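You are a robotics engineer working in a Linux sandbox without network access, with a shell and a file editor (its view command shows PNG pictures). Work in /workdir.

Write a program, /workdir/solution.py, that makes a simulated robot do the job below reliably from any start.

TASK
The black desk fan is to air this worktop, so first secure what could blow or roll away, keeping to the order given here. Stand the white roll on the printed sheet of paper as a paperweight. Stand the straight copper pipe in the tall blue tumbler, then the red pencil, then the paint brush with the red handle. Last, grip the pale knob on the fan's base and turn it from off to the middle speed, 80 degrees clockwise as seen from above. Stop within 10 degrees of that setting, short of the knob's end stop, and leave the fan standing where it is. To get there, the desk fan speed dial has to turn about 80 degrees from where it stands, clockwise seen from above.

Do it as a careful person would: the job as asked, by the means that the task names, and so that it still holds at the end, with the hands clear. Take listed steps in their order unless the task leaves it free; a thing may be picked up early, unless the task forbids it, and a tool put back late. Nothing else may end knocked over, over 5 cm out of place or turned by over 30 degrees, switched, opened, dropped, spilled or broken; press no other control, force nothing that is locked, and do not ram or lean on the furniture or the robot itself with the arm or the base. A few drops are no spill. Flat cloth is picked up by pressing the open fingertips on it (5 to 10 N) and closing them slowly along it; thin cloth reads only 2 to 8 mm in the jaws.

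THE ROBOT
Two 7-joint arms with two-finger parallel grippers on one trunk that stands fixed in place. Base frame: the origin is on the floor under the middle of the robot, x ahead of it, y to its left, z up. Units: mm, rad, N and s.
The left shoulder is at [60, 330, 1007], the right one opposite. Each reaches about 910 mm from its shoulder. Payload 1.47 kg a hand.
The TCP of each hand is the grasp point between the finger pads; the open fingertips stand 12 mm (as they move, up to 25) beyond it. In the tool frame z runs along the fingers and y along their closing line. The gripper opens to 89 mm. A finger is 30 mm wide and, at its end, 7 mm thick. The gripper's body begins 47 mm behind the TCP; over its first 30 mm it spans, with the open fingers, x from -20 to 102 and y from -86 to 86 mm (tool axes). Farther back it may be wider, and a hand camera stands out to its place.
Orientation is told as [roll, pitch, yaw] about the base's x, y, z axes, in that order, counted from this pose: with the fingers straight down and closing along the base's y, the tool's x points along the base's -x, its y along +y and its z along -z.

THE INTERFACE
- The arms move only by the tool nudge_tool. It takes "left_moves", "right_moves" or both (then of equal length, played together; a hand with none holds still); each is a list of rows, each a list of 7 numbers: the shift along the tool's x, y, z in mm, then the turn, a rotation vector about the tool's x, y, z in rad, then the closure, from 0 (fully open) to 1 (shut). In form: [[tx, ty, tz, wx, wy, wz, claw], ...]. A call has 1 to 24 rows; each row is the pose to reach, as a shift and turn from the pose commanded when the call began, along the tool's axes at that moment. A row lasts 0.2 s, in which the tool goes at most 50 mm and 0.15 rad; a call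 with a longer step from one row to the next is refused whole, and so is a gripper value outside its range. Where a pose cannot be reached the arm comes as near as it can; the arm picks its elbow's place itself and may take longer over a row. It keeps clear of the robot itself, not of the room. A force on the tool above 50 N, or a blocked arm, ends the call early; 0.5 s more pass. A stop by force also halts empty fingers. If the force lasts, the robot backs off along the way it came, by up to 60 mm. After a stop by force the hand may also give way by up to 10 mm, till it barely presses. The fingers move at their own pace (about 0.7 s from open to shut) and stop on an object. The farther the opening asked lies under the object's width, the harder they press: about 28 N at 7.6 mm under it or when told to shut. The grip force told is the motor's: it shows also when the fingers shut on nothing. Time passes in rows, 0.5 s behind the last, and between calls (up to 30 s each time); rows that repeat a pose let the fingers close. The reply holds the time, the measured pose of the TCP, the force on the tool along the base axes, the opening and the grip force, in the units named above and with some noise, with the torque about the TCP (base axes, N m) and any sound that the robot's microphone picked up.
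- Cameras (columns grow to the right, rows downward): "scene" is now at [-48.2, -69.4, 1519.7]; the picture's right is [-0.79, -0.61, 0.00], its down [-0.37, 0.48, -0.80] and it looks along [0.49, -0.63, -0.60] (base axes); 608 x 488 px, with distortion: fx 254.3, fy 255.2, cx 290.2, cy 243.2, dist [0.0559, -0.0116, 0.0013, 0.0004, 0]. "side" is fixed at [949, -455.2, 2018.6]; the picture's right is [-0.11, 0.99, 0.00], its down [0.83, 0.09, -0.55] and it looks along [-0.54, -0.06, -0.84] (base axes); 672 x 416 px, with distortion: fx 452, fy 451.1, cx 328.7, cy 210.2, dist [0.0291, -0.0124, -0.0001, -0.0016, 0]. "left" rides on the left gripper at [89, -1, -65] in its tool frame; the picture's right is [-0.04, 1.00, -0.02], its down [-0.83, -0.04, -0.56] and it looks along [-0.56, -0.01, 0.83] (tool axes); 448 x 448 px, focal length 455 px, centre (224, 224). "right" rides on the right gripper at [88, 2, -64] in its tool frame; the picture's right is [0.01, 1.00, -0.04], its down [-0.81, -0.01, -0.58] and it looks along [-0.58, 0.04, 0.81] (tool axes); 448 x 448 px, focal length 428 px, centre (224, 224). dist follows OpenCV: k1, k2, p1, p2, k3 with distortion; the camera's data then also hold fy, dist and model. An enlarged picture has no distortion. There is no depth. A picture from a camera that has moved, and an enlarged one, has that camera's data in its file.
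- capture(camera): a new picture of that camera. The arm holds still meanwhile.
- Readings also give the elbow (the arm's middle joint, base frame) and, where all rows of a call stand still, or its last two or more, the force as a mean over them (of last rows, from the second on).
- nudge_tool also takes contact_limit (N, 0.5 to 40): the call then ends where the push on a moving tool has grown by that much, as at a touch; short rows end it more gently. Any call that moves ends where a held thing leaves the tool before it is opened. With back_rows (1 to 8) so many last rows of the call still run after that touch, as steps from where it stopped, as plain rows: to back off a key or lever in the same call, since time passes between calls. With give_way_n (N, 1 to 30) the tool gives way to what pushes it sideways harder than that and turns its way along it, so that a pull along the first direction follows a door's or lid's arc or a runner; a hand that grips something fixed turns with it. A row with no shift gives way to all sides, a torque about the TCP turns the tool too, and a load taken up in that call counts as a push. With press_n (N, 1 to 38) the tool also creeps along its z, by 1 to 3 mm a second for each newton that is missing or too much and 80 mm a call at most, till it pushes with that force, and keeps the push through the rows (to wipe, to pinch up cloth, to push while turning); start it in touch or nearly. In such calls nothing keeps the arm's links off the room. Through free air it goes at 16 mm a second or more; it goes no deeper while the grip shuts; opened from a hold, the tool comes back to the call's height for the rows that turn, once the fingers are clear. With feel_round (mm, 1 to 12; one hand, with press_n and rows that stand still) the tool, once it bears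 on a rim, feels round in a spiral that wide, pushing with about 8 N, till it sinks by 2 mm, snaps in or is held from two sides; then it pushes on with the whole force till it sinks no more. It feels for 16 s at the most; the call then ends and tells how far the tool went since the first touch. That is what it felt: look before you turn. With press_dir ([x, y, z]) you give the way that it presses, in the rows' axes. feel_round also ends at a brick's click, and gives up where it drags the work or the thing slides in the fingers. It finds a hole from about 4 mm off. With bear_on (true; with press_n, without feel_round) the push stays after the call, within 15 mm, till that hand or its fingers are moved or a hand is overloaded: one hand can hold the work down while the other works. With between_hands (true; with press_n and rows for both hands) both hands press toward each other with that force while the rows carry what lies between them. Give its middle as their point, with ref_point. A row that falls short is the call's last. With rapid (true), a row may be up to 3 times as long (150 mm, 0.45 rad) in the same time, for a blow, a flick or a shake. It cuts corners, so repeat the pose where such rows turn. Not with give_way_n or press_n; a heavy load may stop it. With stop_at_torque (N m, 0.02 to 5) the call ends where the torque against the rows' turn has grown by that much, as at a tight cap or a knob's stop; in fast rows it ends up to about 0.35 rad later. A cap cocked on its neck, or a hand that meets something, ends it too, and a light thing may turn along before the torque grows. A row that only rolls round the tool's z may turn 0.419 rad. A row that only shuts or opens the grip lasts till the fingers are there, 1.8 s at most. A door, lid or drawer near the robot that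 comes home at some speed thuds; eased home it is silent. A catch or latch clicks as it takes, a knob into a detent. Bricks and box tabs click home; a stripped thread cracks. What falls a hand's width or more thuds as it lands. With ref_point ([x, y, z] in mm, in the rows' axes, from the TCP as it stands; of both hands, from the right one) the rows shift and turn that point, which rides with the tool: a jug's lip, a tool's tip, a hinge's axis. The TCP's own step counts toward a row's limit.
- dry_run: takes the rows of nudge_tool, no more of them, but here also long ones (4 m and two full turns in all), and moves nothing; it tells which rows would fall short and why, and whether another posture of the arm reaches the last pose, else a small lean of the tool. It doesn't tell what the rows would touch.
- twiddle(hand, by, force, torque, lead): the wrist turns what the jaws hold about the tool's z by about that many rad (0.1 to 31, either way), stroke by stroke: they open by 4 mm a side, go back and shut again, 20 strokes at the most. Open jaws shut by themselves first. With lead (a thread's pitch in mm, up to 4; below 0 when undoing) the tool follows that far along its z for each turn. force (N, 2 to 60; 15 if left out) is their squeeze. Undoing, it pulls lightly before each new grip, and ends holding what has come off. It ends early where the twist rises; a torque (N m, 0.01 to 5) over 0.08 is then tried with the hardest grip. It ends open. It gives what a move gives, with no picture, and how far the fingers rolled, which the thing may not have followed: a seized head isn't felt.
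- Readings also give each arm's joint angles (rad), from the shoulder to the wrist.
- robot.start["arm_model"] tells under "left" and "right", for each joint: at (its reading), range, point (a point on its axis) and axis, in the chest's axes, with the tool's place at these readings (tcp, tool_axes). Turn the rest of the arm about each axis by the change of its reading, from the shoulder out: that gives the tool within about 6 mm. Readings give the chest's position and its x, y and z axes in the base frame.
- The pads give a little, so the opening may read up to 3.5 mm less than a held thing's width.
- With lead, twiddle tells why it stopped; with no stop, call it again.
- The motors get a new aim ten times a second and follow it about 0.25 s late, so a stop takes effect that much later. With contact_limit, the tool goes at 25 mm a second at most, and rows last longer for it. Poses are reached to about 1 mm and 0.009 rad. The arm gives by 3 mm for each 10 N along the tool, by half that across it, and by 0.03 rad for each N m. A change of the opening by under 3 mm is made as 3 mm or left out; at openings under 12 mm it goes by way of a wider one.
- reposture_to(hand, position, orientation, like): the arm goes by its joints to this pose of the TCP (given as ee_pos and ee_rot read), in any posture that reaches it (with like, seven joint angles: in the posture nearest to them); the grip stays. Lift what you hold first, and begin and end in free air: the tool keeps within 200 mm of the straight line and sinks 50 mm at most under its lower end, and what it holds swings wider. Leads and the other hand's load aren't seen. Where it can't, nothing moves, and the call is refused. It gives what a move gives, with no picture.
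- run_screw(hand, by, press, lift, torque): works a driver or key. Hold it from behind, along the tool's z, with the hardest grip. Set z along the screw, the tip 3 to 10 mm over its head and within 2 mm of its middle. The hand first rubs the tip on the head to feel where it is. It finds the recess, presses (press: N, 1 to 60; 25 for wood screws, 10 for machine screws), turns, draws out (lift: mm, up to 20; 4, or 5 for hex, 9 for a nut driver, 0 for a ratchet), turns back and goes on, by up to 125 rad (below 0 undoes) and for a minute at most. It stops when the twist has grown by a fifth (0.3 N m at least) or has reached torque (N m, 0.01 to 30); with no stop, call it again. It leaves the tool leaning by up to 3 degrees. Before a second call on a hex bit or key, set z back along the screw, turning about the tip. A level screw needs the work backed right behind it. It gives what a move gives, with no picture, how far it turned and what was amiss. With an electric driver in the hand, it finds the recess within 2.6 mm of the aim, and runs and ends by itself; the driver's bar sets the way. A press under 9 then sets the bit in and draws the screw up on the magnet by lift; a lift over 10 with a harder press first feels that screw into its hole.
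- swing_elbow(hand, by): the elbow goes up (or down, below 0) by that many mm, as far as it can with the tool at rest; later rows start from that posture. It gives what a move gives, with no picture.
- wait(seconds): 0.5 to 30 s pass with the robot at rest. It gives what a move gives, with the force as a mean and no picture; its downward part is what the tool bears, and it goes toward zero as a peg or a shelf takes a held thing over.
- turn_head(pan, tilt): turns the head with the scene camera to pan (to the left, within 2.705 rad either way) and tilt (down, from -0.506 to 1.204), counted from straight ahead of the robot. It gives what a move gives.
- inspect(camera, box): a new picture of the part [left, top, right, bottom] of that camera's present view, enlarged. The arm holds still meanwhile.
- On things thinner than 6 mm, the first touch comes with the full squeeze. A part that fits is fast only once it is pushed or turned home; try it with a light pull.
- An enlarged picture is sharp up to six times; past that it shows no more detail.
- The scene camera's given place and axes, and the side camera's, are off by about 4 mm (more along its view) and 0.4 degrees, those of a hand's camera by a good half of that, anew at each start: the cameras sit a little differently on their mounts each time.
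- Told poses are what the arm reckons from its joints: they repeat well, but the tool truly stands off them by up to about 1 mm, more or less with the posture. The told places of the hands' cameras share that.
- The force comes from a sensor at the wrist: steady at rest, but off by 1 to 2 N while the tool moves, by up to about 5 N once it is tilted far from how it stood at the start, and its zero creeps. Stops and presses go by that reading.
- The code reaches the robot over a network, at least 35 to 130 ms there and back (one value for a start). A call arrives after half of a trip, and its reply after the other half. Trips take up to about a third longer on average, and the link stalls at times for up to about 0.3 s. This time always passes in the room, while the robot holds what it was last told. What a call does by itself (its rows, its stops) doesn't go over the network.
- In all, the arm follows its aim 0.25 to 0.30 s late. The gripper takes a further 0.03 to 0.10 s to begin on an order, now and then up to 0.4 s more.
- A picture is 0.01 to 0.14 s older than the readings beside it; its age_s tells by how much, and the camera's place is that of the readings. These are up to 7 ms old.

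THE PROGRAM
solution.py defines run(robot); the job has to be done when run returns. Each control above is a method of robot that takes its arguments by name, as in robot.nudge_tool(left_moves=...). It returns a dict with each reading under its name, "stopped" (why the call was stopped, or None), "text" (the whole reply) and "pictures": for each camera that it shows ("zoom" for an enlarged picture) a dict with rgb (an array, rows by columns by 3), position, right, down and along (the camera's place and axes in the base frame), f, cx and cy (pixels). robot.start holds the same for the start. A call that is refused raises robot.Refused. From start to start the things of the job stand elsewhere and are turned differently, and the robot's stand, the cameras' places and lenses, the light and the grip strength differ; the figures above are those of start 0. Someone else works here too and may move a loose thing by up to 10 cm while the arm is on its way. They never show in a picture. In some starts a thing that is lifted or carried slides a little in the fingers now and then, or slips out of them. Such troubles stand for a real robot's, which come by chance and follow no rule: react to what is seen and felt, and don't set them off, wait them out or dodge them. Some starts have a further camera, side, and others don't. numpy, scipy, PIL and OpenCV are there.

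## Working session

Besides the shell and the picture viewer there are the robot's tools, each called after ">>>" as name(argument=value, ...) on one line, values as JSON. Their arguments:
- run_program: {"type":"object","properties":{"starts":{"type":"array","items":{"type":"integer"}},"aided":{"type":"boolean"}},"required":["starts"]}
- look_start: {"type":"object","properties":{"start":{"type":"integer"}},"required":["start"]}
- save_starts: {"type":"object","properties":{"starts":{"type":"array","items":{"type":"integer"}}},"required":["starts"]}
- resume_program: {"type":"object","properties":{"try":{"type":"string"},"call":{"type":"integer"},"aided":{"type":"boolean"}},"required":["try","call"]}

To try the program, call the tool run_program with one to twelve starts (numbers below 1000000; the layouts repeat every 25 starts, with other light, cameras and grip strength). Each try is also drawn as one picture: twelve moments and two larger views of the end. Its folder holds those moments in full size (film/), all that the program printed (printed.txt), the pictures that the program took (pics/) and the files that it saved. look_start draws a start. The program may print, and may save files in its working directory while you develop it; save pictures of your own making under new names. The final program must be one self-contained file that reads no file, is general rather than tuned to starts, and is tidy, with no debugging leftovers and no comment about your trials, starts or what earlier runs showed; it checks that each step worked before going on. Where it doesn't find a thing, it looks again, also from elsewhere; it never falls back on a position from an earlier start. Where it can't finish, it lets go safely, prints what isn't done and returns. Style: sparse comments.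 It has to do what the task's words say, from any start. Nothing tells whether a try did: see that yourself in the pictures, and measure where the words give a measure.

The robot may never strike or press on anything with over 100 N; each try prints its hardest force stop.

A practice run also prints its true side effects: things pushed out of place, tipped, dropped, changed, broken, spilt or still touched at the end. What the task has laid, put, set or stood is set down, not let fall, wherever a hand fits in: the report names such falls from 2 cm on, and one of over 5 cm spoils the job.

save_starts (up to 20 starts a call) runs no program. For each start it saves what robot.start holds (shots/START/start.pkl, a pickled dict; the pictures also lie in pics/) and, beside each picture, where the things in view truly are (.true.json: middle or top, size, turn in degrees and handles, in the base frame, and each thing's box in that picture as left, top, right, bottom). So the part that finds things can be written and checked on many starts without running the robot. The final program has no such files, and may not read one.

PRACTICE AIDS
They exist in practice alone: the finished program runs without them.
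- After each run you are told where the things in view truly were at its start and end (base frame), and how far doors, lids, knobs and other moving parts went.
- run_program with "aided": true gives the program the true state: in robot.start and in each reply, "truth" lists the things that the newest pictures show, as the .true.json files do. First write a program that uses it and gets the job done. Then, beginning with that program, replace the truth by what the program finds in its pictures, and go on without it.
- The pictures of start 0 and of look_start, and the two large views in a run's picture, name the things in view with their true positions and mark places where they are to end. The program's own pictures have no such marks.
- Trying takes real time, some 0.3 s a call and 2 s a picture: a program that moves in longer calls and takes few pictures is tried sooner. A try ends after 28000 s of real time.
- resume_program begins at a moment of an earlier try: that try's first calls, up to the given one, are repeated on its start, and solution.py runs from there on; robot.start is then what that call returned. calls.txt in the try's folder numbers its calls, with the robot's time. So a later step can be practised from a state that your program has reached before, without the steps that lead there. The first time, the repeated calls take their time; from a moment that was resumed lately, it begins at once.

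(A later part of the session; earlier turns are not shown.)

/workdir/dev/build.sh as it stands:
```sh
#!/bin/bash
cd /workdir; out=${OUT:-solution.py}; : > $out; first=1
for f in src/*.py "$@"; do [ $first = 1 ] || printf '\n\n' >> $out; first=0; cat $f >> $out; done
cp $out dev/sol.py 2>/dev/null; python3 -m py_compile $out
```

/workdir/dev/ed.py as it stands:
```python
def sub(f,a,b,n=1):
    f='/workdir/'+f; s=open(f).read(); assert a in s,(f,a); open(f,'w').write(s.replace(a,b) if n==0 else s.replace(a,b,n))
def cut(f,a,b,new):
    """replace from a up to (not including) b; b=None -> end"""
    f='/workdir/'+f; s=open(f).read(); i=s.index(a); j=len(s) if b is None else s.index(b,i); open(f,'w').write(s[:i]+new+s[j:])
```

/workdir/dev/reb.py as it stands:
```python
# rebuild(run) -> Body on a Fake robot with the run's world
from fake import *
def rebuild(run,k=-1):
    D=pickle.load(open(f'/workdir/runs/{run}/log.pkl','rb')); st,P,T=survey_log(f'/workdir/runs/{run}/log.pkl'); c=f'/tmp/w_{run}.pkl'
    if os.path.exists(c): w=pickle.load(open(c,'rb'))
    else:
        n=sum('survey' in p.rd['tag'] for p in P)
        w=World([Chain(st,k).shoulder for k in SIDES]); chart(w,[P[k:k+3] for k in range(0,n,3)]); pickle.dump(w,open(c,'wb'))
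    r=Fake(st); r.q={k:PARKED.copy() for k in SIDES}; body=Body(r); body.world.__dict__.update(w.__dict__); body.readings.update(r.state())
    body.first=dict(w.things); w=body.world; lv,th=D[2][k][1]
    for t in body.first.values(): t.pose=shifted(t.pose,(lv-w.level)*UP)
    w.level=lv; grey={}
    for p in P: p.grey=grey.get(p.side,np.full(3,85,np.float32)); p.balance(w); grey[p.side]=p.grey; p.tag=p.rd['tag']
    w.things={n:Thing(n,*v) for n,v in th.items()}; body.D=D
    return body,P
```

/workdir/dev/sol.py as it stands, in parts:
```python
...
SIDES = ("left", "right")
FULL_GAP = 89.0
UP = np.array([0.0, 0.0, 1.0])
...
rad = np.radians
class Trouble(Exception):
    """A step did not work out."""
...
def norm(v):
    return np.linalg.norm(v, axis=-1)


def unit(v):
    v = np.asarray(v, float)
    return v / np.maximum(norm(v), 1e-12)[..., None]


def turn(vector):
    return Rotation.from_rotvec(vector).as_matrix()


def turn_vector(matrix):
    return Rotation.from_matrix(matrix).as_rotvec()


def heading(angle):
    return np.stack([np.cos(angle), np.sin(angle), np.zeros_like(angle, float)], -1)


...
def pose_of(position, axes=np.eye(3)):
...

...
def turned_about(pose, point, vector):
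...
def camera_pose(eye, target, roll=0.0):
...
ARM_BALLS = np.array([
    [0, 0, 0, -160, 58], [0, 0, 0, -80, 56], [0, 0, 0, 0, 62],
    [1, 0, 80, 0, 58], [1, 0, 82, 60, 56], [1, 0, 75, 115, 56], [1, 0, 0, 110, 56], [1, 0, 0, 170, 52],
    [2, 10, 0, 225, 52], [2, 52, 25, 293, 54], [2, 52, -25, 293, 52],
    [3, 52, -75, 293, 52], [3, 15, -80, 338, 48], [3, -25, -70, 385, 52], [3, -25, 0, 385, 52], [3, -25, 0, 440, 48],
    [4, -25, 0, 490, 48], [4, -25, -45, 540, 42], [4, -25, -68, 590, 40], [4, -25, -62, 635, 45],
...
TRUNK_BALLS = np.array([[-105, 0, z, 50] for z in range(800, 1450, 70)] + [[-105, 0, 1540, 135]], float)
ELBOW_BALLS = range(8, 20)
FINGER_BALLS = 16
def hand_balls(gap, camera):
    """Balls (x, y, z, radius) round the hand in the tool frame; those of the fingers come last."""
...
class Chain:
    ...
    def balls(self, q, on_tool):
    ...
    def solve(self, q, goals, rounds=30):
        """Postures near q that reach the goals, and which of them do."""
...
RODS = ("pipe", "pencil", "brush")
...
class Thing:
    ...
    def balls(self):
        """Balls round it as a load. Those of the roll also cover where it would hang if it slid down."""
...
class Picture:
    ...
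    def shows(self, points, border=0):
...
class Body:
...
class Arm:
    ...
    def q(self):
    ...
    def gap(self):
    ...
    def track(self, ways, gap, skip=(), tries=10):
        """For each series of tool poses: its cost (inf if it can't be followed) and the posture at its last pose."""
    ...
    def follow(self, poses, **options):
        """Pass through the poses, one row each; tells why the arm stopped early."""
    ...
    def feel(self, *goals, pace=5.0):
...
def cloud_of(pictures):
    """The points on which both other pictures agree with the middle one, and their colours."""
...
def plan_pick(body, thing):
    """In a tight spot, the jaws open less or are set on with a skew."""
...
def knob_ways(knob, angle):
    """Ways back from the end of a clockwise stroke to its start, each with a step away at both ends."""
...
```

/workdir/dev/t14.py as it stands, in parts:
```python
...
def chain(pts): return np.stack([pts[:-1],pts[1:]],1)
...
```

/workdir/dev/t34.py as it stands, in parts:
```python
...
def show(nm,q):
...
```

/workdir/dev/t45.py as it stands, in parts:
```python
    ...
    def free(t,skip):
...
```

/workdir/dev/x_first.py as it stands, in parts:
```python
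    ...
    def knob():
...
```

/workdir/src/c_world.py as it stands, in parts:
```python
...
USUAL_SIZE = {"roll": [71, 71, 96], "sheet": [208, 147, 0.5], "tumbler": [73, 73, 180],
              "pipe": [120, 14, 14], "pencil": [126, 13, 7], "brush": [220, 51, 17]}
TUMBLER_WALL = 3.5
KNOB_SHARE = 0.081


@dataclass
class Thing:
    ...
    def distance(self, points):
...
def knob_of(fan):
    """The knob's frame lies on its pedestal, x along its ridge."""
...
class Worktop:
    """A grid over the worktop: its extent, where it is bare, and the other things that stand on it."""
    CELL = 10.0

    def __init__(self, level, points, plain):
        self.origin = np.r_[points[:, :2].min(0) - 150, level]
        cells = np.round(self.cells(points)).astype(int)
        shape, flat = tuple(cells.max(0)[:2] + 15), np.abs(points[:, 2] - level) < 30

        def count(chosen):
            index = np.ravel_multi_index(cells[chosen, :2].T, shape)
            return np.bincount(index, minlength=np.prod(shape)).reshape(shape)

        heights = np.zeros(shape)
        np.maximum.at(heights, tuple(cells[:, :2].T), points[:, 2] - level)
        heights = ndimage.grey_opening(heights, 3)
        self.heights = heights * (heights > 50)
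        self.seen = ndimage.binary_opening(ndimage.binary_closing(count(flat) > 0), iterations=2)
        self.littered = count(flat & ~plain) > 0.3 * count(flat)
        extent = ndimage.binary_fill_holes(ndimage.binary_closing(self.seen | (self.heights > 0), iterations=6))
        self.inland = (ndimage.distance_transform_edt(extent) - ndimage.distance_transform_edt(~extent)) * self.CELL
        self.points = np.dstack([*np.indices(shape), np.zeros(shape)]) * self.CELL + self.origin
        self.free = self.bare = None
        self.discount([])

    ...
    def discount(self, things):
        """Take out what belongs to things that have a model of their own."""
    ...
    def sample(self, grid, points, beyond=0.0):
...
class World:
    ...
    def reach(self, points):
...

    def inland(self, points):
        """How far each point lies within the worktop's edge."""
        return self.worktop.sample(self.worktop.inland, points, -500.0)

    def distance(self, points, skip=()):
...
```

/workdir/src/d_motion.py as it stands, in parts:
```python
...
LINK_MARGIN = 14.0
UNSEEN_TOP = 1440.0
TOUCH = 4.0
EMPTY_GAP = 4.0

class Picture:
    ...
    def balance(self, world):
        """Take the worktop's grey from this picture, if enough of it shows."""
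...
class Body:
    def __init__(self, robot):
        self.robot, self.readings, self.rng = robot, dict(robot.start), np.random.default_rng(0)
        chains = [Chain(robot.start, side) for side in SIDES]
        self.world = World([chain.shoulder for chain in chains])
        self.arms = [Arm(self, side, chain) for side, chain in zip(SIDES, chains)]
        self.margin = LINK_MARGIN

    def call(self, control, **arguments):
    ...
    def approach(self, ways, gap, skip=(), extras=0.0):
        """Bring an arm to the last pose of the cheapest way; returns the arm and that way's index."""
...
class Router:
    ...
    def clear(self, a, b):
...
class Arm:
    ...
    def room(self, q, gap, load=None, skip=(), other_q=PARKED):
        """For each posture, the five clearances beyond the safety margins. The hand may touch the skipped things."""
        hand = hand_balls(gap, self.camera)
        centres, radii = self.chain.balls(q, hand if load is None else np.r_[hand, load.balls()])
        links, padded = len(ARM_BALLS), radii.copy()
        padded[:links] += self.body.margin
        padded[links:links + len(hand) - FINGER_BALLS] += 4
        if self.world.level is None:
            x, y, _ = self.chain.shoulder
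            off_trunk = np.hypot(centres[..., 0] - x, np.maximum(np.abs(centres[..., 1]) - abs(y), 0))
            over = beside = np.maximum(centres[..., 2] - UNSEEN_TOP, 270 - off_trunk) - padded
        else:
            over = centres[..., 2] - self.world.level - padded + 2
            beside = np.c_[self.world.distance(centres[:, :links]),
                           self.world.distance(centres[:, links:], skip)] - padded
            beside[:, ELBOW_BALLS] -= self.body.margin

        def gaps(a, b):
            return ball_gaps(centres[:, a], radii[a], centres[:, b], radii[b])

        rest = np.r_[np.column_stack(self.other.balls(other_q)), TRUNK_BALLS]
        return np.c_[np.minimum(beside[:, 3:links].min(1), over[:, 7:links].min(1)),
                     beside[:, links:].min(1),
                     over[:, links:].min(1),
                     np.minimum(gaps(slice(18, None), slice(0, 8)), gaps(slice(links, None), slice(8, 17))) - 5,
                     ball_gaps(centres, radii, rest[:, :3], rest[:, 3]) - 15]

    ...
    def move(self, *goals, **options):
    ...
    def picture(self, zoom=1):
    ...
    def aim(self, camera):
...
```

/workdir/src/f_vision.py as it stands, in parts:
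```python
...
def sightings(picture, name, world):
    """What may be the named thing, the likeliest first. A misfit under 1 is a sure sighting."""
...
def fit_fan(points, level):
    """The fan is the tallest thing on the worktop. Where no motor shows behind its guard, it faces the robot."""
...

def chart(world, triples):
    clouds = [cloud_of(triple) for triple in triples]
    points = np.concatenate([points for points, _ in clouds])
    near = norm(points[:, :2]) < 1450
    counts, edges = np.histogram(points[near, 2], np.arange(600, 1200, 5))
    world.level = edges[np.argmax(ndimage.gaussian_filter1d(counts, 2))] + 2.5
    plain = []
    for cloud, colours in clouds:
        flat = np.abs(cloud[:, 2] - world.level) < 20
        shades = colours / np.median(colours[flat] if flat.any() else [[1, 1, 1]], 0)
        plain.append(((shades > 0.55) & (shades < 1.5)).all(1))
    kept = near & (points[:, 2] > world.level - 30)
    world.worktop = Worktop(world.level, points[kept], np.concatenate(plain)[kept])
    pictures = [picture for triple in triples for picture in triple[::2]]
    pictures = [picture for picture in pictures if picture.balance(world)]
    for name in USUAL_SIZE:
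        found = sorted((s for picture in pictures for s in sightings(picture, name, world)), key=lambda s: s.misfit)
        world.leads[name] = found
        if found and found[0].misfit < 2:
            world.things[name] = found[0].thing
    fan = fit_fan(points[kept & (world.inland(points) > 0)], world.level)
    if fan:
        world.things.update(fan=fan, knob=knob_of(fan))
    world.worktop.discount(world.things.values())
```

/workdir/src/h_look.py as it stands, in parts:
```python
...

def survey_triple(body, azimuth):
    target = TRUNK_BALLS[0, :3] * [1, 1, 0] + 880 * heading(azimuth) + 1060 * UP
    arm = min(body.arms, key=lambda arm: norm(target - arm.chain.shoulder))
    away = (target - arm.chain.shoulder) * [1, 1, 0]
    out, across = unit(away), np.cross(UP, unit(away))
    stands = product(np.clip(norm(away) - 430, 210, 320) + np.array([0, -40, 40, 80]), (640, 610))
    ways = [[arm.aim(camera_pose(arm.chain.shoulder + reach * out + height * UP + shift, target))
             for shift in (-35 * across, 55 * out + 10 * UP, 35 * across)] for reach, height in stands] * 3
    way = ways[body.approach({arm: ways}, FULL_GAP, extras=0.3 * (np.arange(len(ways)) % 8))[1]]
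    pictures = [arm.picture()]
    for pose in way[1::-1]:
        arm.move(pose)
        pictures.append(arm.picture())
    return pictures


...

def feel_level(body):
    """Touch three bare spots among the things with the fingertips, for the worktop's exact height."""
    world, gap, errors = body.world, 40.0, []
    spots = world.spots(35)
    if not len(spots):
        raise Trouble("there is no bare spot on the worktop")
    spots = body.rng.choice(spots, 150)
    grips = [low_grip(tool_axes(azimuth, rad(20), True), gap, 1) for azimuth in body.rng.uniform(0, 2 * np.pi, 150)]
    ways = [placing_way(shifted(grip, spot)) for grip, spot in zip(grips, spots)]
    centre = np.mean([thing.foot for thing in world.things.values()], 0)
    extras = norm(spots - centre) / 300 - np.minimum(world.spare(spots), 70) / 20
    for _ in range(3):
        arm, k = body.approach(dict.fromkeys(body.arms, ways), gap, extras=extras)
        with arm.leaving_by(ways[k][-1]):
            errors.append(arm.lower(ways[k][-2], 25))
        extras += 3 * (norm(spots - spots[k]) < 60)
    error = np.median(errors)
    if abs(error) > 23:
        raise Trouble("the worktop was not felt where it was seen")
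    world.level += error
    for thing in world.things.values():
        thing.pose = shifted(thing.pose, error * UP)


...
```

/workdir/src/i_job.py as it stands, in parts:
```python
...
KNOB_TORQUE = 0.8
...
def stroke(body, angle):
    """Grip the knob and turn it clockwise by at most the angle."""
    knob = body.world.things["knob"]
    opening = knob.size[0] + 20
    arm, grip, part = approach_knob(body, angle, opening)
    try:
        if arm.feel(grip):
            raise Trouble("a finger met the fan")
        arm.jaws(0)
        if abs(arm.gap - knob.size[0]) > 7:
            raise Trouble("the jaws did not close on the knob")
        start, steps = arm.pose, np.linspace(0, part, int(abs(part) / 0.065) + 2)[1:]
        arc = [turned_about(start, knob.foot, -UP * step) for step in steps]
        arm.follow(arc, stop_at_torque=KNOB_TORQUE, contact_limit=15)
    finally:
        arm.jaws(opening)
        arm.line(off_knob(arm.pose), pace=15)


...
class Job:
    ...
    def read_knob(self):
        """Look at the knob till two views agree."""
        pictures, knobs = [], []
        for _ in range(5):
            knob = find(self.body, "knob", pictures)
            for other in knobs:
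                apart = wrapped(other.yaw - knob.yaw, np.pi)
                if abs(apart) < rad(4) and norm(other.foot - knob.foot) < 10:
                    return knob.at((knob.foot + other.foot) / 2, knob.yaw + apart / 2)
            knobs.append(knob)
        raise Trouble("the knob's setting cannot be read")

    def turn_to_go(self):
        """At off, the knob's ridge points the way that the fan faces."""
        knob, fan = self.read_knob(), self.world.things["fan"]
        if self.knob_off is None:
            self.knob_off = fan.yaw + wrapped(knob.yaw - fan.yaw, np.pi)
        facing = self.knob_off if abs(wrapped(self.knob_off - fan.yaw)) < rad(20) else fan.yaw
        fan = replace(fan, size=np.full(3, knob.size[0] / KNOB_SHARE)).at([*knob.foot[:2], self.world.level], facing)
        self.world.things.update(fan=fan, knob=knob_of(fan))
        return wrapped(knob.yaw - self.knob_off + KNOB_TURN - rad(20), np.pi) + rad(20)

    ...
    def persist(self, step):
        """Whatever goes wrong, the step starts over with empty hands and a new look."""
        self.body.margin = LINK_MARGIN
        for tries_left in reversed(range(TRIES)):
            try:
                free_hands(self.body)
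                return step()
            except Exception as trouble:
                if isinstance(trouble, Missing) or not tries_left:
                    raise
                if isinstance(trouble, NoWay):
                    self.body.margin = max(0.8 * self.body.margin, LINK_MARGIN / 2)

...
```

View /tmp/a.png

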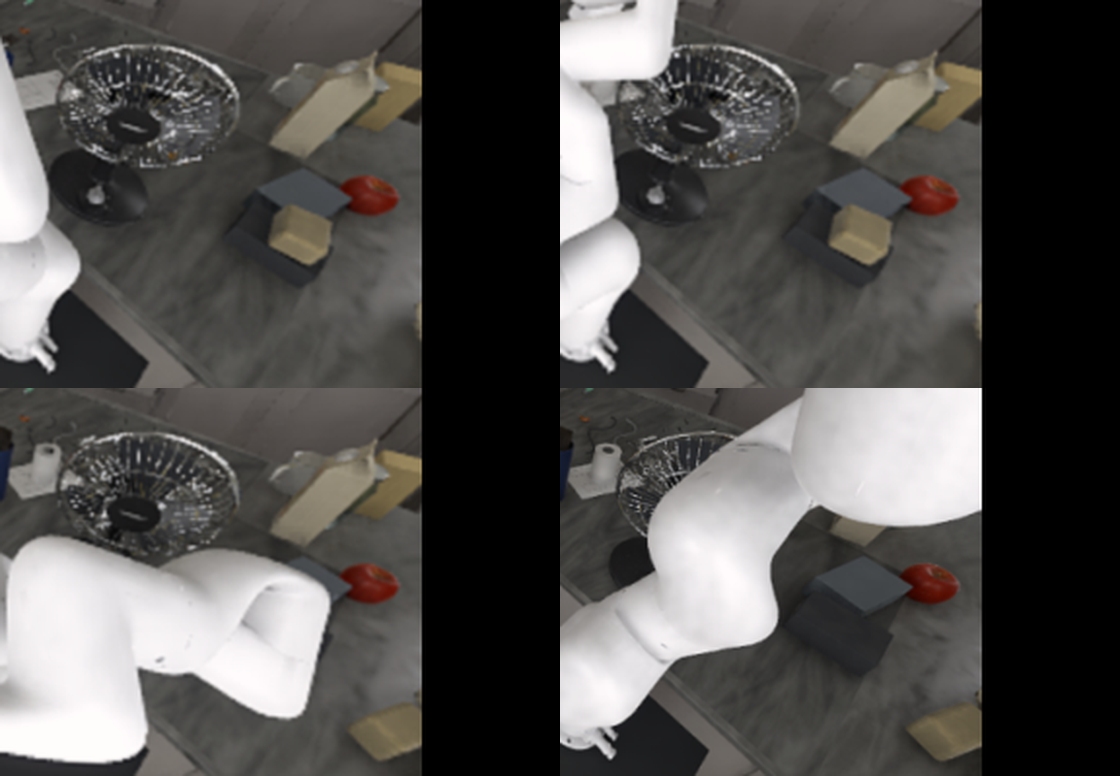

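```bash
cd /workdir/dev; cat par.sh; cat > t50.py <<'E'
# t50 RUNS : how low did the arms go over cells outside all survey pictures
from fake import *
import glob
np.set_printoptions(precision=0,suppress=True,linewidth=200)
for run in sys.argv[1:]:
    D=pickle.load(open(f'{run}/log.pkl','rb')); st=D[0]; C=D[3]; lv=D[2][-1][1][0]
    P=[Picture(x[2]) for x in D[1] if 'survey' in x[1]['tag']][1::3]
    body=Body(Fake(st)); B=[]; prev=None
    for n,ctl,rd,load,like in C:
        if rd['left'][0] is None: continue
        for arm in body.arms:
            if prev and norm(np.array(rd[arm.side][0])-prev[arm.side][0])>0.02:
                c,r=arm.chain.balls(np.array([rd[arm.side][0]]),hand_balls(rd[arm.side][1],arm.camera)); B.append(np.c_[c[0],r,np.full(len(r),n),np.arange(len(r))][7:])
        prev=rd
    B=np.concatenate(B); foot=B[:,:3]*[1,1,0]+lv*UP; cov=np.any([p.shows(foot) for p in P],0)
    off=np.hypot(B[:,0]-60,np.maximum(np.abs(B[:,1])-330,0)); h=B[:,2]-B[:,3]-lv; out=[]
    for R in (200,300,400):
        m=~cov&(off>R)
        k=np.flatnonzero(m)[h[m].argmin()] if m.any() else None
        out.append('-' if k is None else f'{h[k]:.0f}@{B[k,:2]}#{B[k,5]:.0f}')
    print(run[-8:],*out,sep='  ')
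E
python3 t50.py ../runs/036* ../runs/037*
```

```text
#!/bin/bash
# par.sh script args... : split args over two processes
export OMP_NUM_THREADS=1 OPENBLAS_NUM_THREADS=1; s=$1; shift; n=$((($#+1)/2))
python3 $s "${@:1:$n}" > /tmp/a.txt 2>&1 & python3 $s "${@:$((n+1))}" > /tmp/b.txt 2>&1; wait; cat /tmp/a.txt /tmp/b.txt | sed 's/np.float64//g'
start412  36@[388.  69.]#39  36@[388.  69.]#39  439@[ 465. -274.]#19
start413  12@[ -47. -534.]#29  56@[-249. -286.]#41  199@[-353. -112.]#29
start414  69@[278. 131.]#9  97@[ 190. -622.]#19  -
start415  96@[-106. -541.]#23  255@[-151. -547.]#23  -
start416  -0@[327. 339.]#54  31@[387. 128.]#23  114@[ 668. -429.]#19
start417  67@[ 323. -474.]#11  77@[ 380. -467.]#12  134@[ 498. -349.]#16
start418  211@[259. 390.]#8  695@[362. 264.]#49  -
start419  78@[ 319. -285.]#25  103@[376.  -4.]#55  219@[466. 332.]#13
start420  136@[261. 386.]#30  186@[ 370. -310.]#12  349@[ 470. -291.]#19
start421  5@[301. 374.]#49  102@[ 405. -305.]#12  162@[ 478. -255.]#17
start422  144@[  42. -534.]#8  -  -
start423  33@[ 331. -212.]#23  43@[ 364. -220.]#25  -
start422  138@[ 283. -369.]#20  -  -
start424  50@[319. 241.]#27  54@[361. 206.]#37  -
start425  176@[ -10. -520.]#8  -  -
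start426  104@[346. 282.]#25  153@[ 400. -291.]#12  291@[ 586. -592.]#47
start427  98@[387. 198.]#20  98@[387. 198.]#20  369@[ 490. -310.]#18
start428  26@[400. 171.]#26  26@[400. 171.]#26  229@[ 275. -683.]#19
start429  96@[ 340. -228.]#9  235@[ 371. -127.]#18  351@[514. 245.]#18
start430  44@[367. 136.]#48  44@[367. 136.]#48  467@[ 467. -244.]#19
start431  68@[ -51. -570.]#23  74@[-212. -468.]#11  -
start432  13@[424. 237.]#29  13@[424. 237.]#29  76@[477. -29.]#25
start433  57@[316. 243.]#29  62@[381.  98.]#48  103@[ 480. -184.]#23
start438  14@[ -40. -536.]#29  68@[-178. -569.]#26  82@[-354. -655.]#54
```

```bash
cd /workdir && cp -r src /tmp/src_037 && cd dev && python3 - <<'E'
from ed import *
# world
sub('src/c_world.py','KNOB_SHARE = 0.081\n','KNOB_SHARE = 0.081\nBY_TRUNK = 270.0\n')
sub('src/c_world.py','''    """A grid over the worktop: its extent, where it is bare, and the other things that stand on it."""
    CELL = 10.0

    def __init__(self, level, points, plain):
        self.origin = np.r_[points[:, :2].min(0) - 150, level]
        cells = np.round(self.cells(points)).astype(int)
        shape, flat = tuple(cells.max(0)[:2] + 15), np.abs(points[:, 2] - level) < 30
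''','''    """A grid over robot and worktop: what is charted, the worktop's extent, where it is bare, and what stands on it."""
    CELL = 10.0

    def __init__(self, level, points, plain, is_charted):
        self.origin = np.r_[np.minimum(points[:, :2].min(0), [-250, -650]) - 150, level]
        shape = tuple(self.cells(np.maximum(points.max(0), 650))[:2].astype(int) + 15)
        cells, flat = np.round(self.cells(points)).astype(int), np.abs(points[:, 2] - level) < 30
''')
sub('src/c_world.py','''        self.free = self.bare = None
''','''        self.charted = ndimage.distance_transform_edt(is_charted(self.points)) * self.CELL
        self.free = self.bare = None
''')
sub('src/c_world.py','''    def inland(self, points):
''','''    def by_trunk(self, points):
        """How far each point lies within the space round the trunk that is taken to be free."""
        x, y, _ = self.shoulders[0]
        return BY_TRUNK - np.hypot(points[..., 0] - x, np.maximum(np.abs(points[..., 1]) - abs(y), 0))

    def charted(self, points):
        """How far each point lies within the charted area."""
        return self.worktop.sample(self.worktop.charted, points)

    def inland(self, points):
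''')
# motion
sub('src/d_motion.py','UNSEEN_TOP = 1440.0\n','UNSEEN_TOP = 1440.0\nUNCHARTED_HEIGHT = 250.0\n')
sub('src/d_motion.py','        self.margin = LINK_MARGIN\n','        self.wariness = 1.0\n')
cut('src/d_motion.py','        links, padded = len(ARM_BALLS), radii.copy()','        def gaps(a, b):','''        links, padded, margin = len(ARM_BALLS), radii.copy(), LINK_MARGIN * (1 + self.body.wariness) / 2
        padded[:links] += margin
        padded[links:links + len(hand) - FINGER_BALLS] += 4
        if self.world.level is None:
            over = beside = np.maximum(centres[..., 2] - UNSEEN_TOP, self.world.by_trunk(centres)) - padded
        else:
            over = centres[..., 2] - self.world.level - padded + 2
            beside = np.c_[self.world.distance(centres[:, :links]),
                           self.world.distance(centres[:, links:], skip)] - padded
            beside[:, ELBOW_BALLS] -= margin
            uncharted = np.maximum(over - UNCHARTED_HEIGHT * self.body.wariness, self.world.charted(centres) - radii)
            beside = np.minimum(beside, uncharted)

''')
# vision
cut('src/f_vision.py','def chart(world, triples):',None,'''def all_show(triple, points):
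    return np.all([picture.shows(points) for picture in triple], 0)


def chart(world, triples):
    """Build the grid over the worktop; returns the points seen on it."""
    clouds = [cloud_of(triple) for triple in triples]
    points = np.concatenate([points for points, _ in clouds])
    near = norm(points[:, :2]) < 1450
    if not world.things:
        counts, edges = np.histogram(points[near, 2], np.arange(600, 1200, 5))
        world.level = edges[np.argmax(ndimage.gaussian_filter1d(counts, 2))] + 2.5
    plain = []
    for cloud, colours in clouds:
        flat = np.abs(cloud[:, 2] - world.level) < 20
        shades = colours / np.median(colours[flat] if flat.any() else [[1, 1, 1]], 0)
        plain.append(((shades > 0.55) & (shades < 1.5)).all(1))

    def is_charted(places):
        return np.any([all_show(triple, places) for triple in triples], 0) | (world.by_trunk(places) > 0)

    kept = near & (points[:, 2] > world.level - 30)
    world.worktop = Worktop(world.level, points[kept], np.concatenate(plain)[kept], is_charted)
    return points[kept & (world.inland(points) > 0)]


def recognise(world, triples, points):
    pictures = [picture for triple in triples for picture in triple[::2]]
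    pictures = [picture for picture in pictures if picture.balance(world)]
    for name in USUAL_SIZE:
        found = sorted((s for picture in pictures for s in sightings(picture, name, world)), key=lambda s: s.misfit)
        world.leads[name] = found
        if found and found[0].misfit < 2:
            world.things[name] = found[0].thing
    fan = fit_fan(points, world.level)
    if fan:
        world.things.update(fan=fan, knob=knob_of(fan))
    world.worktop.discount(world.things.values())
''')
cut('src/h_look.py','def survey_triple(body, azimuth):','def feel_level(body):','''def survey_triple(body, target):
    """Three pictures of the target from high up, a little apart."""
    arm = min(body.arms, key=lambda arm: norm(target - arm.chain.shoulder))
    away = (target - arm.chain.shoulder) * [1, 1, 0]
    out, across = unit(away), np.cross(UP, unit(away))
    target = target + out * max(0, 420 - norm(away))
    stands = product(np.clip(norm(away) - 430, 210, 320) + np.array([0, -40, 40, 80]), (640, 610))
    ways = [[arm.aim(camera_pose(arm.chain.shoulder + reach * out + height * UP + shift, target))
             for shift in (-35 * across, 55 * out + 10 * UP, 35 * across)] for reach, height in stands] * 3
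    way = ways[body.approach({arm: ways}, FULL_GAP, extras=0.3 * (np.arange(len(ways)) % 8))[1]]
    pictures = [arm.picture()]
    for pose in way[1::-1]:
        arm.move(pose)
        pictures.append(arm.picture())
    return pictures


def survey_triples(body, targets, triples):
    for target in targets:
        with suppress(NoWay):
            triples.append(survey_triple(body, target))
    return triples


def blind_spots(world, triples):
    """One by one, the places near the things that the triples so far do not show."""
    rings = np.concatenate([radius * heading(np.arange(0, 2 * np.pi, 100 / radius)) for radius in (200, 300, 400)])
    points = np.concatenate([thing.foot + rings for thing in world.things.values()])
    points = points[(world.charted(points) == 0) & (world.reach(points) < 850)]
    for _ in range(3):
        if len(points) > 8:
            neighbours = norm(points[:, None] - points) < 300
            yield points[neighbours[np.argmax(neighbours.sum(1))]].mean(0)
            points = points[~all_show(triples[-1], points)]


def survey(body):
    """Chart the worktop that the head faces, sweeping wider till the fan shows, then all round the things."""
    world, pan, triples = body.world, body.readings["head pan, tilt"][0], []
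    for sweep in ((30, 10, -10, -30), (-50, 0, 50), (75, -75)):
        if survey_triples(body, [*TRUNK_BALLS[0, :2], 1060] + 880 * heading(pan + rad(sweep)), triples):
            world.things.clear()
            recognise(world, triples, chart(world, triples))
        if "fan" in world.things:
            chart(world, survey_triples(body, blind_spots(world, triples), triples))
            world.worktop.discount(world.things.values())
            return
    raise Trouble("the worktop with the fan is nowhere to be seen")


''')
sub('src/i_job.py','        self.body.margin = LINK_MARGIN\n','        self.body.wariness = 1.0\n')
sub('src/i_job.py','self.body.margin = max(0.8 * self.body.margin, LINK_MARGIN / 2)','self.body.wariness /= 2')
E
./build.sh dev/x_log.py; cat common.py | head -40
```

```text
import sys,pickle,json,glob,os,time; sys.path.insert(0,'/workdir/dev')
import numpy as np
np.set_printoptions(precision=2,suppress=True,linewidth=170)
def shot(s):
    d=pickle.load(open(f'/workdir/shots/{s}/start.pkl','rb')); T={}
    for f in glob.glob(f'/workdir/shots/{s}/pics/*.true.json'):
        for t in json.load(open(f))['things']: T[t['name']]=t
    return d,T
SHOTS=sorted(int(s) for s in os.listdir('/workdir/shots'))
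NAMES={'roll':'masking film roll','sheet':'delivery note','pipe':'copper pipe offcut','tumbler':'tall tumbler','pencil':'carpenters pencil','brush':'paint brush','knob':'desk fan speed dial'}
def survey_log(path):
    import sol
    st,L=pickle.load(open(path,'rb'))[:2]; P=[]; T={t['name']:t for t in st.get('truth',[])}
    for side,rd,data,hid in L:
        p=sol.Picture(data); p.hidden=hid; p.side=side; p.rd=rd; P.append(p)
        T.update({t['name']:t for t in rd.get('truth',[])})
    return st,P,T
def true_things(T):
    import sol
    z=T['tall tumbler']['foot_top_z'][0] if 'tall tumbler' in T else T['paint brush']['foot_top_z'][0]; out={}
    for k,n in NAMES.items():
        if n not in T: continue
        t=T[n]; c=np.array([*t['centre'][:2],z])
        if k=='sheet':
            C=np.array(t['own_corners']); e=C[2]-C[1]; size=[sol.norm(e),sol.norm(C[1]-C[0]),0.5]; yaw=sol.bearing(e)
        elif k=='knob':
            s=(t['centre'][2]-z)/47; c[2]=t['pivot'][2]; size=[29*s,29*s,22*s]; yaw=0
        else: size=t['size']; yaw=np.radians(t['yaw'])+(np.pi if k=='brush' else 0)
        out[k]=sol.Thing(k,sol.pose_of(c,sol.turn(sol.UP*yaw)),np.array(size,float))
    return z,out
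```

```bash
cd /workdir/dev && python3 - <<'E'
from ed import *
sub('src/i_job.py','''        if arm.feel(grip):
''','''        if arm.feel(grip) and norm((arm.pose - grip)[:3, 3]) > 3:
''')
sub('src/i_job.py','''        arm.follow(arc, stop_at_torque=KNOB_TORQUE, contact_limit=15)
''','''        arm.follow(arc, stop_at_torque=KNOB_TORQUE, contact_limit=15)
        knob.pose = turned_about(knob.pose, knob.foot, UP * turn_vector(arm.pose[:3, :3] @ start[:3, :3].T))
''')
sub('src/i_job.py','''        """Look at the knob till two views agree."""
        pictures, knobs = [], []
''','''        """Look at the knob till a view agrees with another, or with how far the hand has turned it."""
        pictures, knobs = [], [] if self.knob_off is None else [self.world.things["knob"]]
''')
sub('src/i_job.py','self.world.things.update(fan=fan, knob=knob_of(fan))\n        return wrapped','self.world.things.update(fan=fan, knob=knob)\n        return wrapped')
sub('dev/reb.py','chart(w,[P[k:k+3] for k in range(0,n,3)]);','TT=[P[k:k+3] for k in range(0,n,3)]; recognise(w,TT[:4],chart(w,TT[:4])); (chart(w,TT),w.worktop.discount(w.things.values())) if len(TT)>4 else 0;')
E
./build.sh dev/x_log.py; rm -f /tmp/w_*.pkl; cat > t51.py <<'E'
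# t51 RUNS : simulate blind-spot triples (frusta only), compare knob / pick feasibility with and without the uncharted rule
from reb import *
np.set_printoptions(precision=0,suppress=True,linewidth=200)
for run in sys.argv[1:]:
    body,P=rebuild(run); w=body.world; last=dict(w.things); w.things=dict(body.first)
    TT=[P[k:k+3] for k in range(0,12,3)]; tg=[]
    def gen():
        for t in blind_spots(w,TT): tg.append(t[:2]); yield t
    survey_triples(body,gen(),TT); wt=w.worktop
    wt.charted=ndimage.distance_transform_edt(np.any([all_show(t,wt.points) for t in TT],0)|(w.by_trunk(wt.points)>0))*10
    out=[]
    for H in (250,0):
        sol.UNCHARTED_HEIGHT=H; w.things=dict(last); o=[]
        for part in (80,40,27):
            c=min(arm.track(knob_ways(w.things['knob'],rad(part)),50,['knob'])[0].min() for arm in body.arms)
            if np.isfinite(c): break
        o.append(f'k{part}:{c:.1f}')
        w.things=dict(body.first)
        for n in ('roll',*RODS):
            if n in w.things and 'tumbler' in w.things and 'sheet' in w.things:
                try: p=plan_pick(body,w.things[n]); o.append(f'{p.cost:.1f}'+'R'*(p.relay is not None))
                except NoWay: o.append('NO')
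                w.things.pop(n)
        out.append(' '.join(o))
    sol.UNCHARTED_HEIGHT=250
    print(run[-3:],len(TT)-4,*tg,'|',out[0],'|',out[1],flush=True)
E
time ./par.sh t51.py $(cd ../runs; ls -d 036* 037* 034* 024_start411)
```

```text
Traceback (most recent call last):
  File "/workdir/dev/t51.py", line 9, in <module>
    survey_triples(body,gen(),TT); wt=w.worktop
    ~~~~~~~~~~~~~~^^^^^^^^^^^^^^^
  File "/workdir/dev/sol.py", line 1417, in survey_triples
    triples.append(survey_triple(body, target))
                   ~~~~~~~~~~~~~^^^^^^^^^^^^^^
  File "/workdir/dev/sol.py", line 1406, in survey_triple
    way = ways[body.approach({arm: ways}, FULL_GAP, extras=0.3 * (np.arange(len(ways)) % 8))[1]]
               ~~~~~~~~~~~~~^^^^^^^^^^^^^^^^^^^^^^^^^^^^^^^^^^^^^^^^^^^^^^^^^^^^^^^^^^^^^^^^
  File "/workdir/dev/sol.py", line 511, in approach
    arm.go(posture, gap)
    ~~~~~~^^^^^^^^^^^^^^
  File "/workdir/dev/sol.py", line 711, in go
    self.travel(goal)
    ~~~~~~~~~~~^^^^^^
  File "/workdir/dev/sol.py", line 1887, in travel
    try: return _travel(self,goal)
                ~~~~~~~^^^^^^^^^^^
  File "/workdir/dev/sol.py", line 698, in travel
    self.swing(q)
    ~~~~~~~~~~^^^
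  File "/workdir/dev/sol.py", line 691, in swing
    self.reposture(q[k])
    ~~~~~~~~~~~~~~^^^^^^
  File "/workdir/dev/sol.py", line 672, in reposture
    reply = self.body.call("reposture_to", hand=self.side, position=pose[:3, 3].tolist(),
  File "/workdir/dev/sol.py", line 1864, in call
    note(f"  {N[0]} t{r['t']}",control[:5],s[0],stack(),A(r[s+'_ee_pos']),'F',A(r[s+'_force']),'M',np.round(r[s+'_moment'],2).tolist(),'g',r[s+'_finger_gap'],('STOP '+str(r['stopped'])[:90]) if r['stopped'] else '',r.get('heard') or '')
                      ~^^^^^
KeyError: 't'
422 0 | k27:2.2 0.9 4.3 3.8 2.0 | k27:2.0 0.9 4.2 3.6 2.0
Traceback (most recent call last):
  File "/workdir/dev/t51.py", line 9, in <module>
    survey_triples(body,gen(),TT); wt=w.worktop
    ~~~~~~~~~~~~~~^^^^^^^^^^^^^^^
  File "/workdir/dev/sol.py", line 1417, in survey_triples
    triples.append(survey_triple(body, target))
                   ~~~~~~~~~~~~~^^^^^^^^^^^^^^
  File "/workdir/dev/sol.py", line 1406, in survey_triple
    way = ways[body.approach({arm: ways}, FULL_GAP, extras=0.3 * (np.arange(len(ways)) % 8))[1]]
               ~~~~~~~~~~~~~^^^^^^^^^^^^^^^^^^^^^^^^^^^^^^^^^^^^^^^^^^^^^^^^^^^^^^^^^^^^^^^^
  File "/workdir/dev/sol.py", line 511, in approach
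    arm.go(posture, gap)
    ~~~~~~^^^^^^^^^^^^^^
  File "/workdir/dev/sol.py", line 711, in go
    self.travel(goal)
    ~~~~~~~~~~~^^^^^^
  File "/workdir/dev/sol.py", line 1887, in travel
    try: return _travel(self,goal)
                ~~~~~~~^^^^^^^^^^^
  File "/workdir/dev/sol.py", line 698, in travel
    self.swing(q)
    ~~~~~~~~~~^^^
  File "/workdir/dev/sol.py", line 691, in swing
    self.reposture(q[k])
    ~~~~~~~~~~~~~~^^^^^^
  File "/workdir/dev/sol.py", line 672, in reposture
    reply = self.body.call("reposture_to", hand=self.side, position=pose[:3, 3].tolist(),
  File "/workdir/dev/sol.py", line 1864, in call
    note(f"  {N[0]} t{r['t']}",control[:5],s[0],stack(),A(r[s+'_ee_pos']),'F',A(r[s+'_force']),'M',np.round(r[s+'_moment'],2).tolist(),'g',r[s+'_finger_gap'],('STOP '+str(r['stopped'])[:90]) if r['stopped'] else '',r.get('heard') or '')
                      ~^^^^^
KeyError: 't'
real	0m30.550s
user	0m36.558s
sys	0m3.723s
```

```bash
cd /workdir/dev && python3 - <<'E'
from ed import *
sub('dev/fake.py',"r={'stopped':None}; s.n+=1","r={'stopped':None,'t':0,**{k+x:[0,0,0] for k in SIDES for x in ('_force','_moment')}}; s.n+=1")
sub('dev/fake.py',"    def capture(","""    def nudge_tool(s,**a):
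        k='left' if 'left_moves' in a else 'right'; T=s.C[k].pose(s.q[k])
        for r in a[k+'_moves']: s.q[k]=s.C[k].solve([s.q[k]],T@pose_of(r[:3],turn(r[3:6])))[0][0]; s.gap[k]=89*(1-r[6])
        return s.state()
    def capture(""")
E
time ./par.sh t51.py $(cd ../runs; ls -d 036* 037* 034* 024_start411)
```

```text
411 1 [ 361. -234.] | k40:2.1 7.7 4.7 5.5 3.5 | k40:2.0 0.7 3.8 3.4 2.0
406 0 | k40:2.6 0.8 4.4 4.1 2.8 | k40:1.9 0.7 4.0 3.9 2.4
408 1 [384.  24.] | k80:1.5 3.9 4.6 8.5R 3.9 | k80:1.5 1.9 3.7 8.4R 3.2
409 0 | k27:inf 1.8 6.4 3.7 3.1 | k80:2.0 1.8 6.4 3.7 2.9
410 0 | k27:inf 0.8 5.1 4.5 2.6 | k40:0.5 0.8 4.3 3.6 2.5
412 1 [353.  85.] | k80:1.6 1.5 4.5 3.6 5.1R | k80:1.6 2.4 4.5 3.6 4.7R
413 1 [-217. -459.] | k27:inf NO 6.2 4.6 NO | k27:2.9 3.5 4.5 3.5 6.5R
414 1 [350.  -8.] | k40:2.1 1.9 3.9 3.7 2.1 | k80:1.7 1.9 4.0 3.7 2.1
415 0 | k80:2.3 3.6 5.6 4.5 4.6 | k80:1.9 3.1 4.0 3.9 4.5
416 1 [364. 126.] | k40:1.4 0.6 4.3 2.1 | k40:1.4 0.6 4.0 2.1
417 1 [368.  78.] | k40:0.5 1.7 4.3 3.6 2.8 | k40:0.5 1.3 4.0 3.5 2.2
418 0 | k27:inf 0.7 4.1 3.9 2.2 | k27:1.2 0.6 4.1 3.9 2.2
419 1 [397. 127.] | k40:0.9 5.4R 3.6 3.6 6.8R | k80:2.3 4.9R 3.6 3.6 8.7R
420 1 [350.  77.] | k40:0.8 0.9 4.1 4.6 3.0 | k40:0.6 0.9 3.9 4.6 3.2
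421 1 [-97. 729.] | k27:inf 1.3 4.3 3.8 2.1 | k40:2.1 0.9 3.6 3.5 1.8
422 0 | k27:2.2 0.9 4.3 3.8 2.0 | k27:2.0 0.9 4.2 3.6 2.0
423 1 [343.  32.] | k40:1.5 1.8 5.9 4.0 2.1 | k40:1.4 2.0 5.9 4.0 2.1
422 0 | k27:inf 0.9 4.1 3.8 2.0 | k27:inf 0.9 4.1 3.5 2.0
424 1 [361. -51.] | k80:1.8 2.3 4.7 4.0 2.5 | k80:1.5 2.4 3.8 3.4 2.1
425 0 | k40:0.9 0.9 4.2 3.7 4.5R | k40:0.7 0.9 4.1 3.6 4.4R
426 0 | k27:inf 0.8 4.5 4.2 2.2 | k40:1.6 0.6 3.9 3.6 1.9
427 1 [383. 129.] | k40:0.7 0.9 4.5 4.2 4.3 | k40:0.7 0.8 4.6 4.8 4.3
428 1 [380. -16.] | k40:3.9 5.2 5.3 3.1 3.1 | k80:1.9 5.1 5.3 3.1 3.0
429 0 | k40:0.9 3.3 4.3 4.3 2.8 | k40:0.8 1.5 3.9 4.0 2.0
430 1 [379. 113.] | k80:1.9 1.5 4.2 3.7 2.0 | k80:1.9 1.4 4.2 3.3 1.9
431 0 | k27:3.6 1.3 5.2 6.1 5.6R | k40:2.2 0.7 4.0 4.0 2.2
432 1 [417.  67.] | k80:2.6 NO 5.1 3.9 4.8 | k80:2.5 4.1 5.0 3.5 4.2
433 1 [400. -42.] | k80:1.8 1.7 3.6 5.3 3.0 | k80:1.6 1.7 3.6 5.3 3.0
438 1 [-256. -526.] | k40:3.7 3.3 5.5 4.1 7.9R | k27:2.7 4.4 4.6 4.0 7.3R
real	7m29.727s
user	12m35.891s
sys	0m38.097s
```

```bash
cd /workdir/dev && python3 - <<'E'
from ed import *
cut('src/h_look.py','def blind_spots(world, triples):','def survey(body):','''def blind_spots(world, triples):
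    """One by one, the places near the arms' ways to the things that the triples so far do not show."""
    ways = np.concatenate([np.linspace(thing.foot, (thing.foot + shoulder) / 2, 3) for shoulder in world.shoulders
                           for thing in world.things.values() if norm(thing.foot - shoulder) < 950])
    points = np.array(list(product(range(-900, 950, 70), range(-1200, 1250, 70), [world.level])))
    points = points[(norm(points[:, None] - ways).min(1) < 400) & (world.reach(points) < 900)]
    points = points[world.charted(points) == 0]
    for _ in range(4):
        if len(points) > 2:
            neighbours = norm(points[:, None] - points) < 300
            yield points[neighbours[np.argmax(neighbours.sum(1))]].mean(0)
            points = points[~all_show(triples[-1], points)]


''')
E
./build.sh dev/x_log.py; cat > t52.py <<'E'
from reb import *
from PIL import Image
ims=[]
for run in sys.argv[1:]:
    body,P=rebuild(run); w=body.world; w.things=dict(body.first)
    TT=[P[k:k+3] for k in range(0,12,3)]; tg=[]
    def gen():
        for t in blind_spots(w,TT): tg.append(t); yield t
    survey_triples(body,gen(),TT)
    G=np.dstack([*np.meshgrid(np.arange(1200,-700,-8.),np.arange(1300,-1300,-8.),indexing='ij')]); G=np.dstack([G,np.full(G.shape[:2],w.level)])
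    im=np.zeros(G.shape,np.uint8); im[np.any([all_show(t,G) for t in TT],0)]=(40,40,120); im[w.charted(G)>0]=70; im[w.inland(G)>0]+=np.uint8([40,40,0])
    for t in w.things.values(): im[t.distance(G+[0,0,0.2])<5]=(0,200,255)
    for t in tg: im[norm(G-t)<20]=(255,0,0)
    for t in w.shoulders: im[norm((G-t)[...,:2])<30]=(255,255,0)
    ims.append(im); print(run,len(tg),len(TT)-4)
while len(ims)%4: ims.append(ims[0]*0)
Image.fromarray(np.vstack([np.hstack(ims[k:k+4]) for k in range(0,len(ims),4)])).save('/tmp/a.png')
E
python3 t52.py 034_start409 034_start410 036_start413 036_start418 036_start421 037_start426 037_start432 037_start438 024_start411 037_start428 037_start431 036_start419
```

```text
034_start409 1 1
034_start410 3 3
036_start413 2 2
036_start418 2 2
036_start421 2 2
037_start426 3 3
037_start432 1 1
037_start438 2 2
024_start411 3 3
037_start428 2 2
037_start431 2 2
036_start419 2 2
```

View /tmp/a.png

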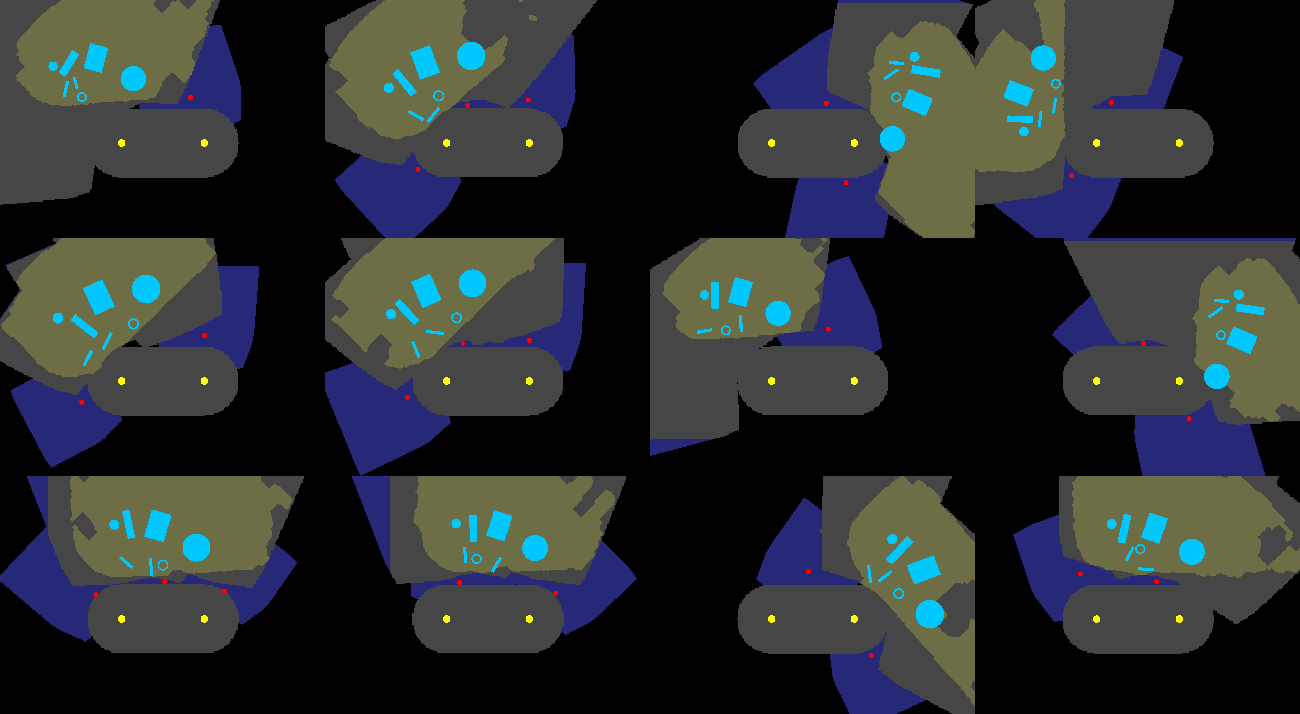

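```bash
cd /workdir/dev && python3 - <<'E'
from ed import *
sub('src/c_world.py','''        self.charted = ndimage.distance_transform_edt(is_charted(self.points)) * self.CELL
''','''        charted = ndimage.binary_closing(is_charted(self.points), iterations=5)
        self.charted = ndimage.distance_transform_edt(charted) * self.CELL
''')
sub('dev/t51.py',"ndimage.distance_transform_edt(np.any([all_show(t,wt.points) for t in TT],0)|(w.by_trunk(wt.points)>0))*10","ndimage.distance_transform_edt(ndimage.binary_closing(np.any([all_show(t,wt.points) for t in TT],0)|(w.by_trunk(wt.points)>0),iterations=5))*10")
E
./build.sh dev/x_log.py; rm /tmp/w_*.pkl; time ./par.sh t51.py $(cd ../runs; ls -d 036* 037* 034* 024_start411)
```

```text
411 2 [220. 630.] [ 234. -612.] | k40:1.8 0.7 3.8 3.6 2.0 | k40:1.8 0.7 3.8 3.5 2.0
406 1 [470.  63.] | k40:2.1 0.7 4.0 4.1 2.5 | k40:2.1 0.7 4.0 3.9 2.4
408 2 [ 416. -262.] [-32. 676.] | k80:1.4 1.7 3.7 8.4R 3.2 | k80:1.5 1.9 3.7 8.4R 3.2
409 1 [ 439. -285.] | k80:1.9 1.8 6.4 3.7 3.0 | k80:2.0 1.8 6.4 3.7 3.0
410 2 [ 418. -407.] [-150.  560.] | k40:0.5 0.9 4.2 3.7 2.5 | k40:0.6 0.9 4.2 3.6 2.5
412 1 [ 436. -347.] | k80:1.6 1.4 4.5 3.5 4.8R | k80:1.6 2.1 4.5 3.5 4.6R
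413 2 [-257. -265.] [383. -57.] | k27:2.7 3.0 4.3 3.4 6.7R | k40:3.1 3.2 4.2 3.4 7.3R
414 2 [ 141. -658.] [313. 573.] | k80:2.0 1.9 4.0 3.7 2.1 | k80:1.5 1.9 4.0 3.7 2.1
415 2 [470. 227.] [-228. -514.] | k80:2.2 3.0 4.2 4.0 4.8 | k80:2.2 5.0 4.2 4.0 4.8
416 2 [ 434. -255.] [-116.  648.] | k40:1.4 0.5 4.3 2.2 | k40:1.4 0.5 4.2 2.1
417 2 [ 405. -339.] [-16. 708.] | k40:0.7 1.1 4.0 3.5 2.1 | k40:0.7 1.0 4.0 3.5 2.1
418 2 [-200.  532.] [395. 165.] | k27:1.2 0.6 4.2 4.0 2.2 | k27:1.2 0.6 4.1 3.9 2.2
419 1 [423. 477.] | k80:2.5 5.0R 3.6 3.6 9.3R | k80:2.4 4.9R 3.7 3.6 9.2R
420 2 [ 425. -414.] [-156.  568.] | k40:0.8 1.1 4.2 4.9 2.9 | k40:0.7 1.1 4.3 4.9 3.5
421 2 [ 430. -364.] [-119.  652.] | k40:2.3 0.9 3.6 3.6 1.8 | k40:2.3 0.9 3.6 3.5 1.9
422 1 [ 360. -115.] | k27:2.1 1.0 4.3 3.7 2.1 | k27:2.1 1.0 4.3 3.5 2.1
423 1 [ 282. -586.] | k40:1.4 2.2 5.9 4.0 2.1 | k40:1.4 2.1 5.8 4.0 2.1
422 1 [ 360. -115.] | k27:inf 1.0 4.2 3.6 2.1 | k27:inf 1.0 4.2 3.6 2.1
424 2 [178. 641.] [ 234. -612.] | k80:1.6 2.3 3.8 3.7 2.2 | k80:1.7 1.6 3.8 3.4 2.1
425 1 [395. -80.] | k40:0.7 1.0 4.1 3.7 4.5R | k40:0.7 0.9 4.1 3.6 4.5R
426 2 [-82. 647.] [ 395. -416.] | k40:1.5 0.6 4.1 3.6 1.9 | k40:1.7 0.6 4.2 3.7 1.9
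427 2 [ 448. -354.] [-150.  560.] | k40:0.9 0.9 4.6 4.4 4.3 | k40:0.9 0.9 4.6 4.4 4.3
428 3 [ 233. -595.] [378. -62.] [267. 597.] | k80:2.8 5.3R 5.2 3.2 3.0 | k80:2.6 5.3 5.2 3.2 3.0
429 1 [423. 256.] | k40:0.8 1.4 3.9 3.9 2.0 | k40:0.8 1.4 3.9 4.0 2.0
430 2 [ 412. -261.] [-95. 585.] | k80:2.0 1.5 4.2 3.3 1.9 | k80:2.0 1.4 4.2 3.3 1.9
431 2 [449.  63.] [-235. -465.] | k40:2.3 1.0 4.1 4.2 2.5 | k40:2.3 1.0 4.1 4.2 2.5
432 1 [ 476. -124.] | k80:2.8 3.9 4.9 3.5 4.1 | k80:2.4 5.4 4.9 3.5 4.1
433 1 [ 439. -285.] | k80:1.8 1.7 3.6 5.3 3.0 | k80:1.6 1.7 3.6 5.3 3.0
438 1 [-252. -395.] | k40:3.8 4.2 4.7 4.0 7.3R | k27:2.7 4.1 4.6 4.1 7.0R
real	6m44.409s
user	11m28.719s
sys	0m34.994s
```

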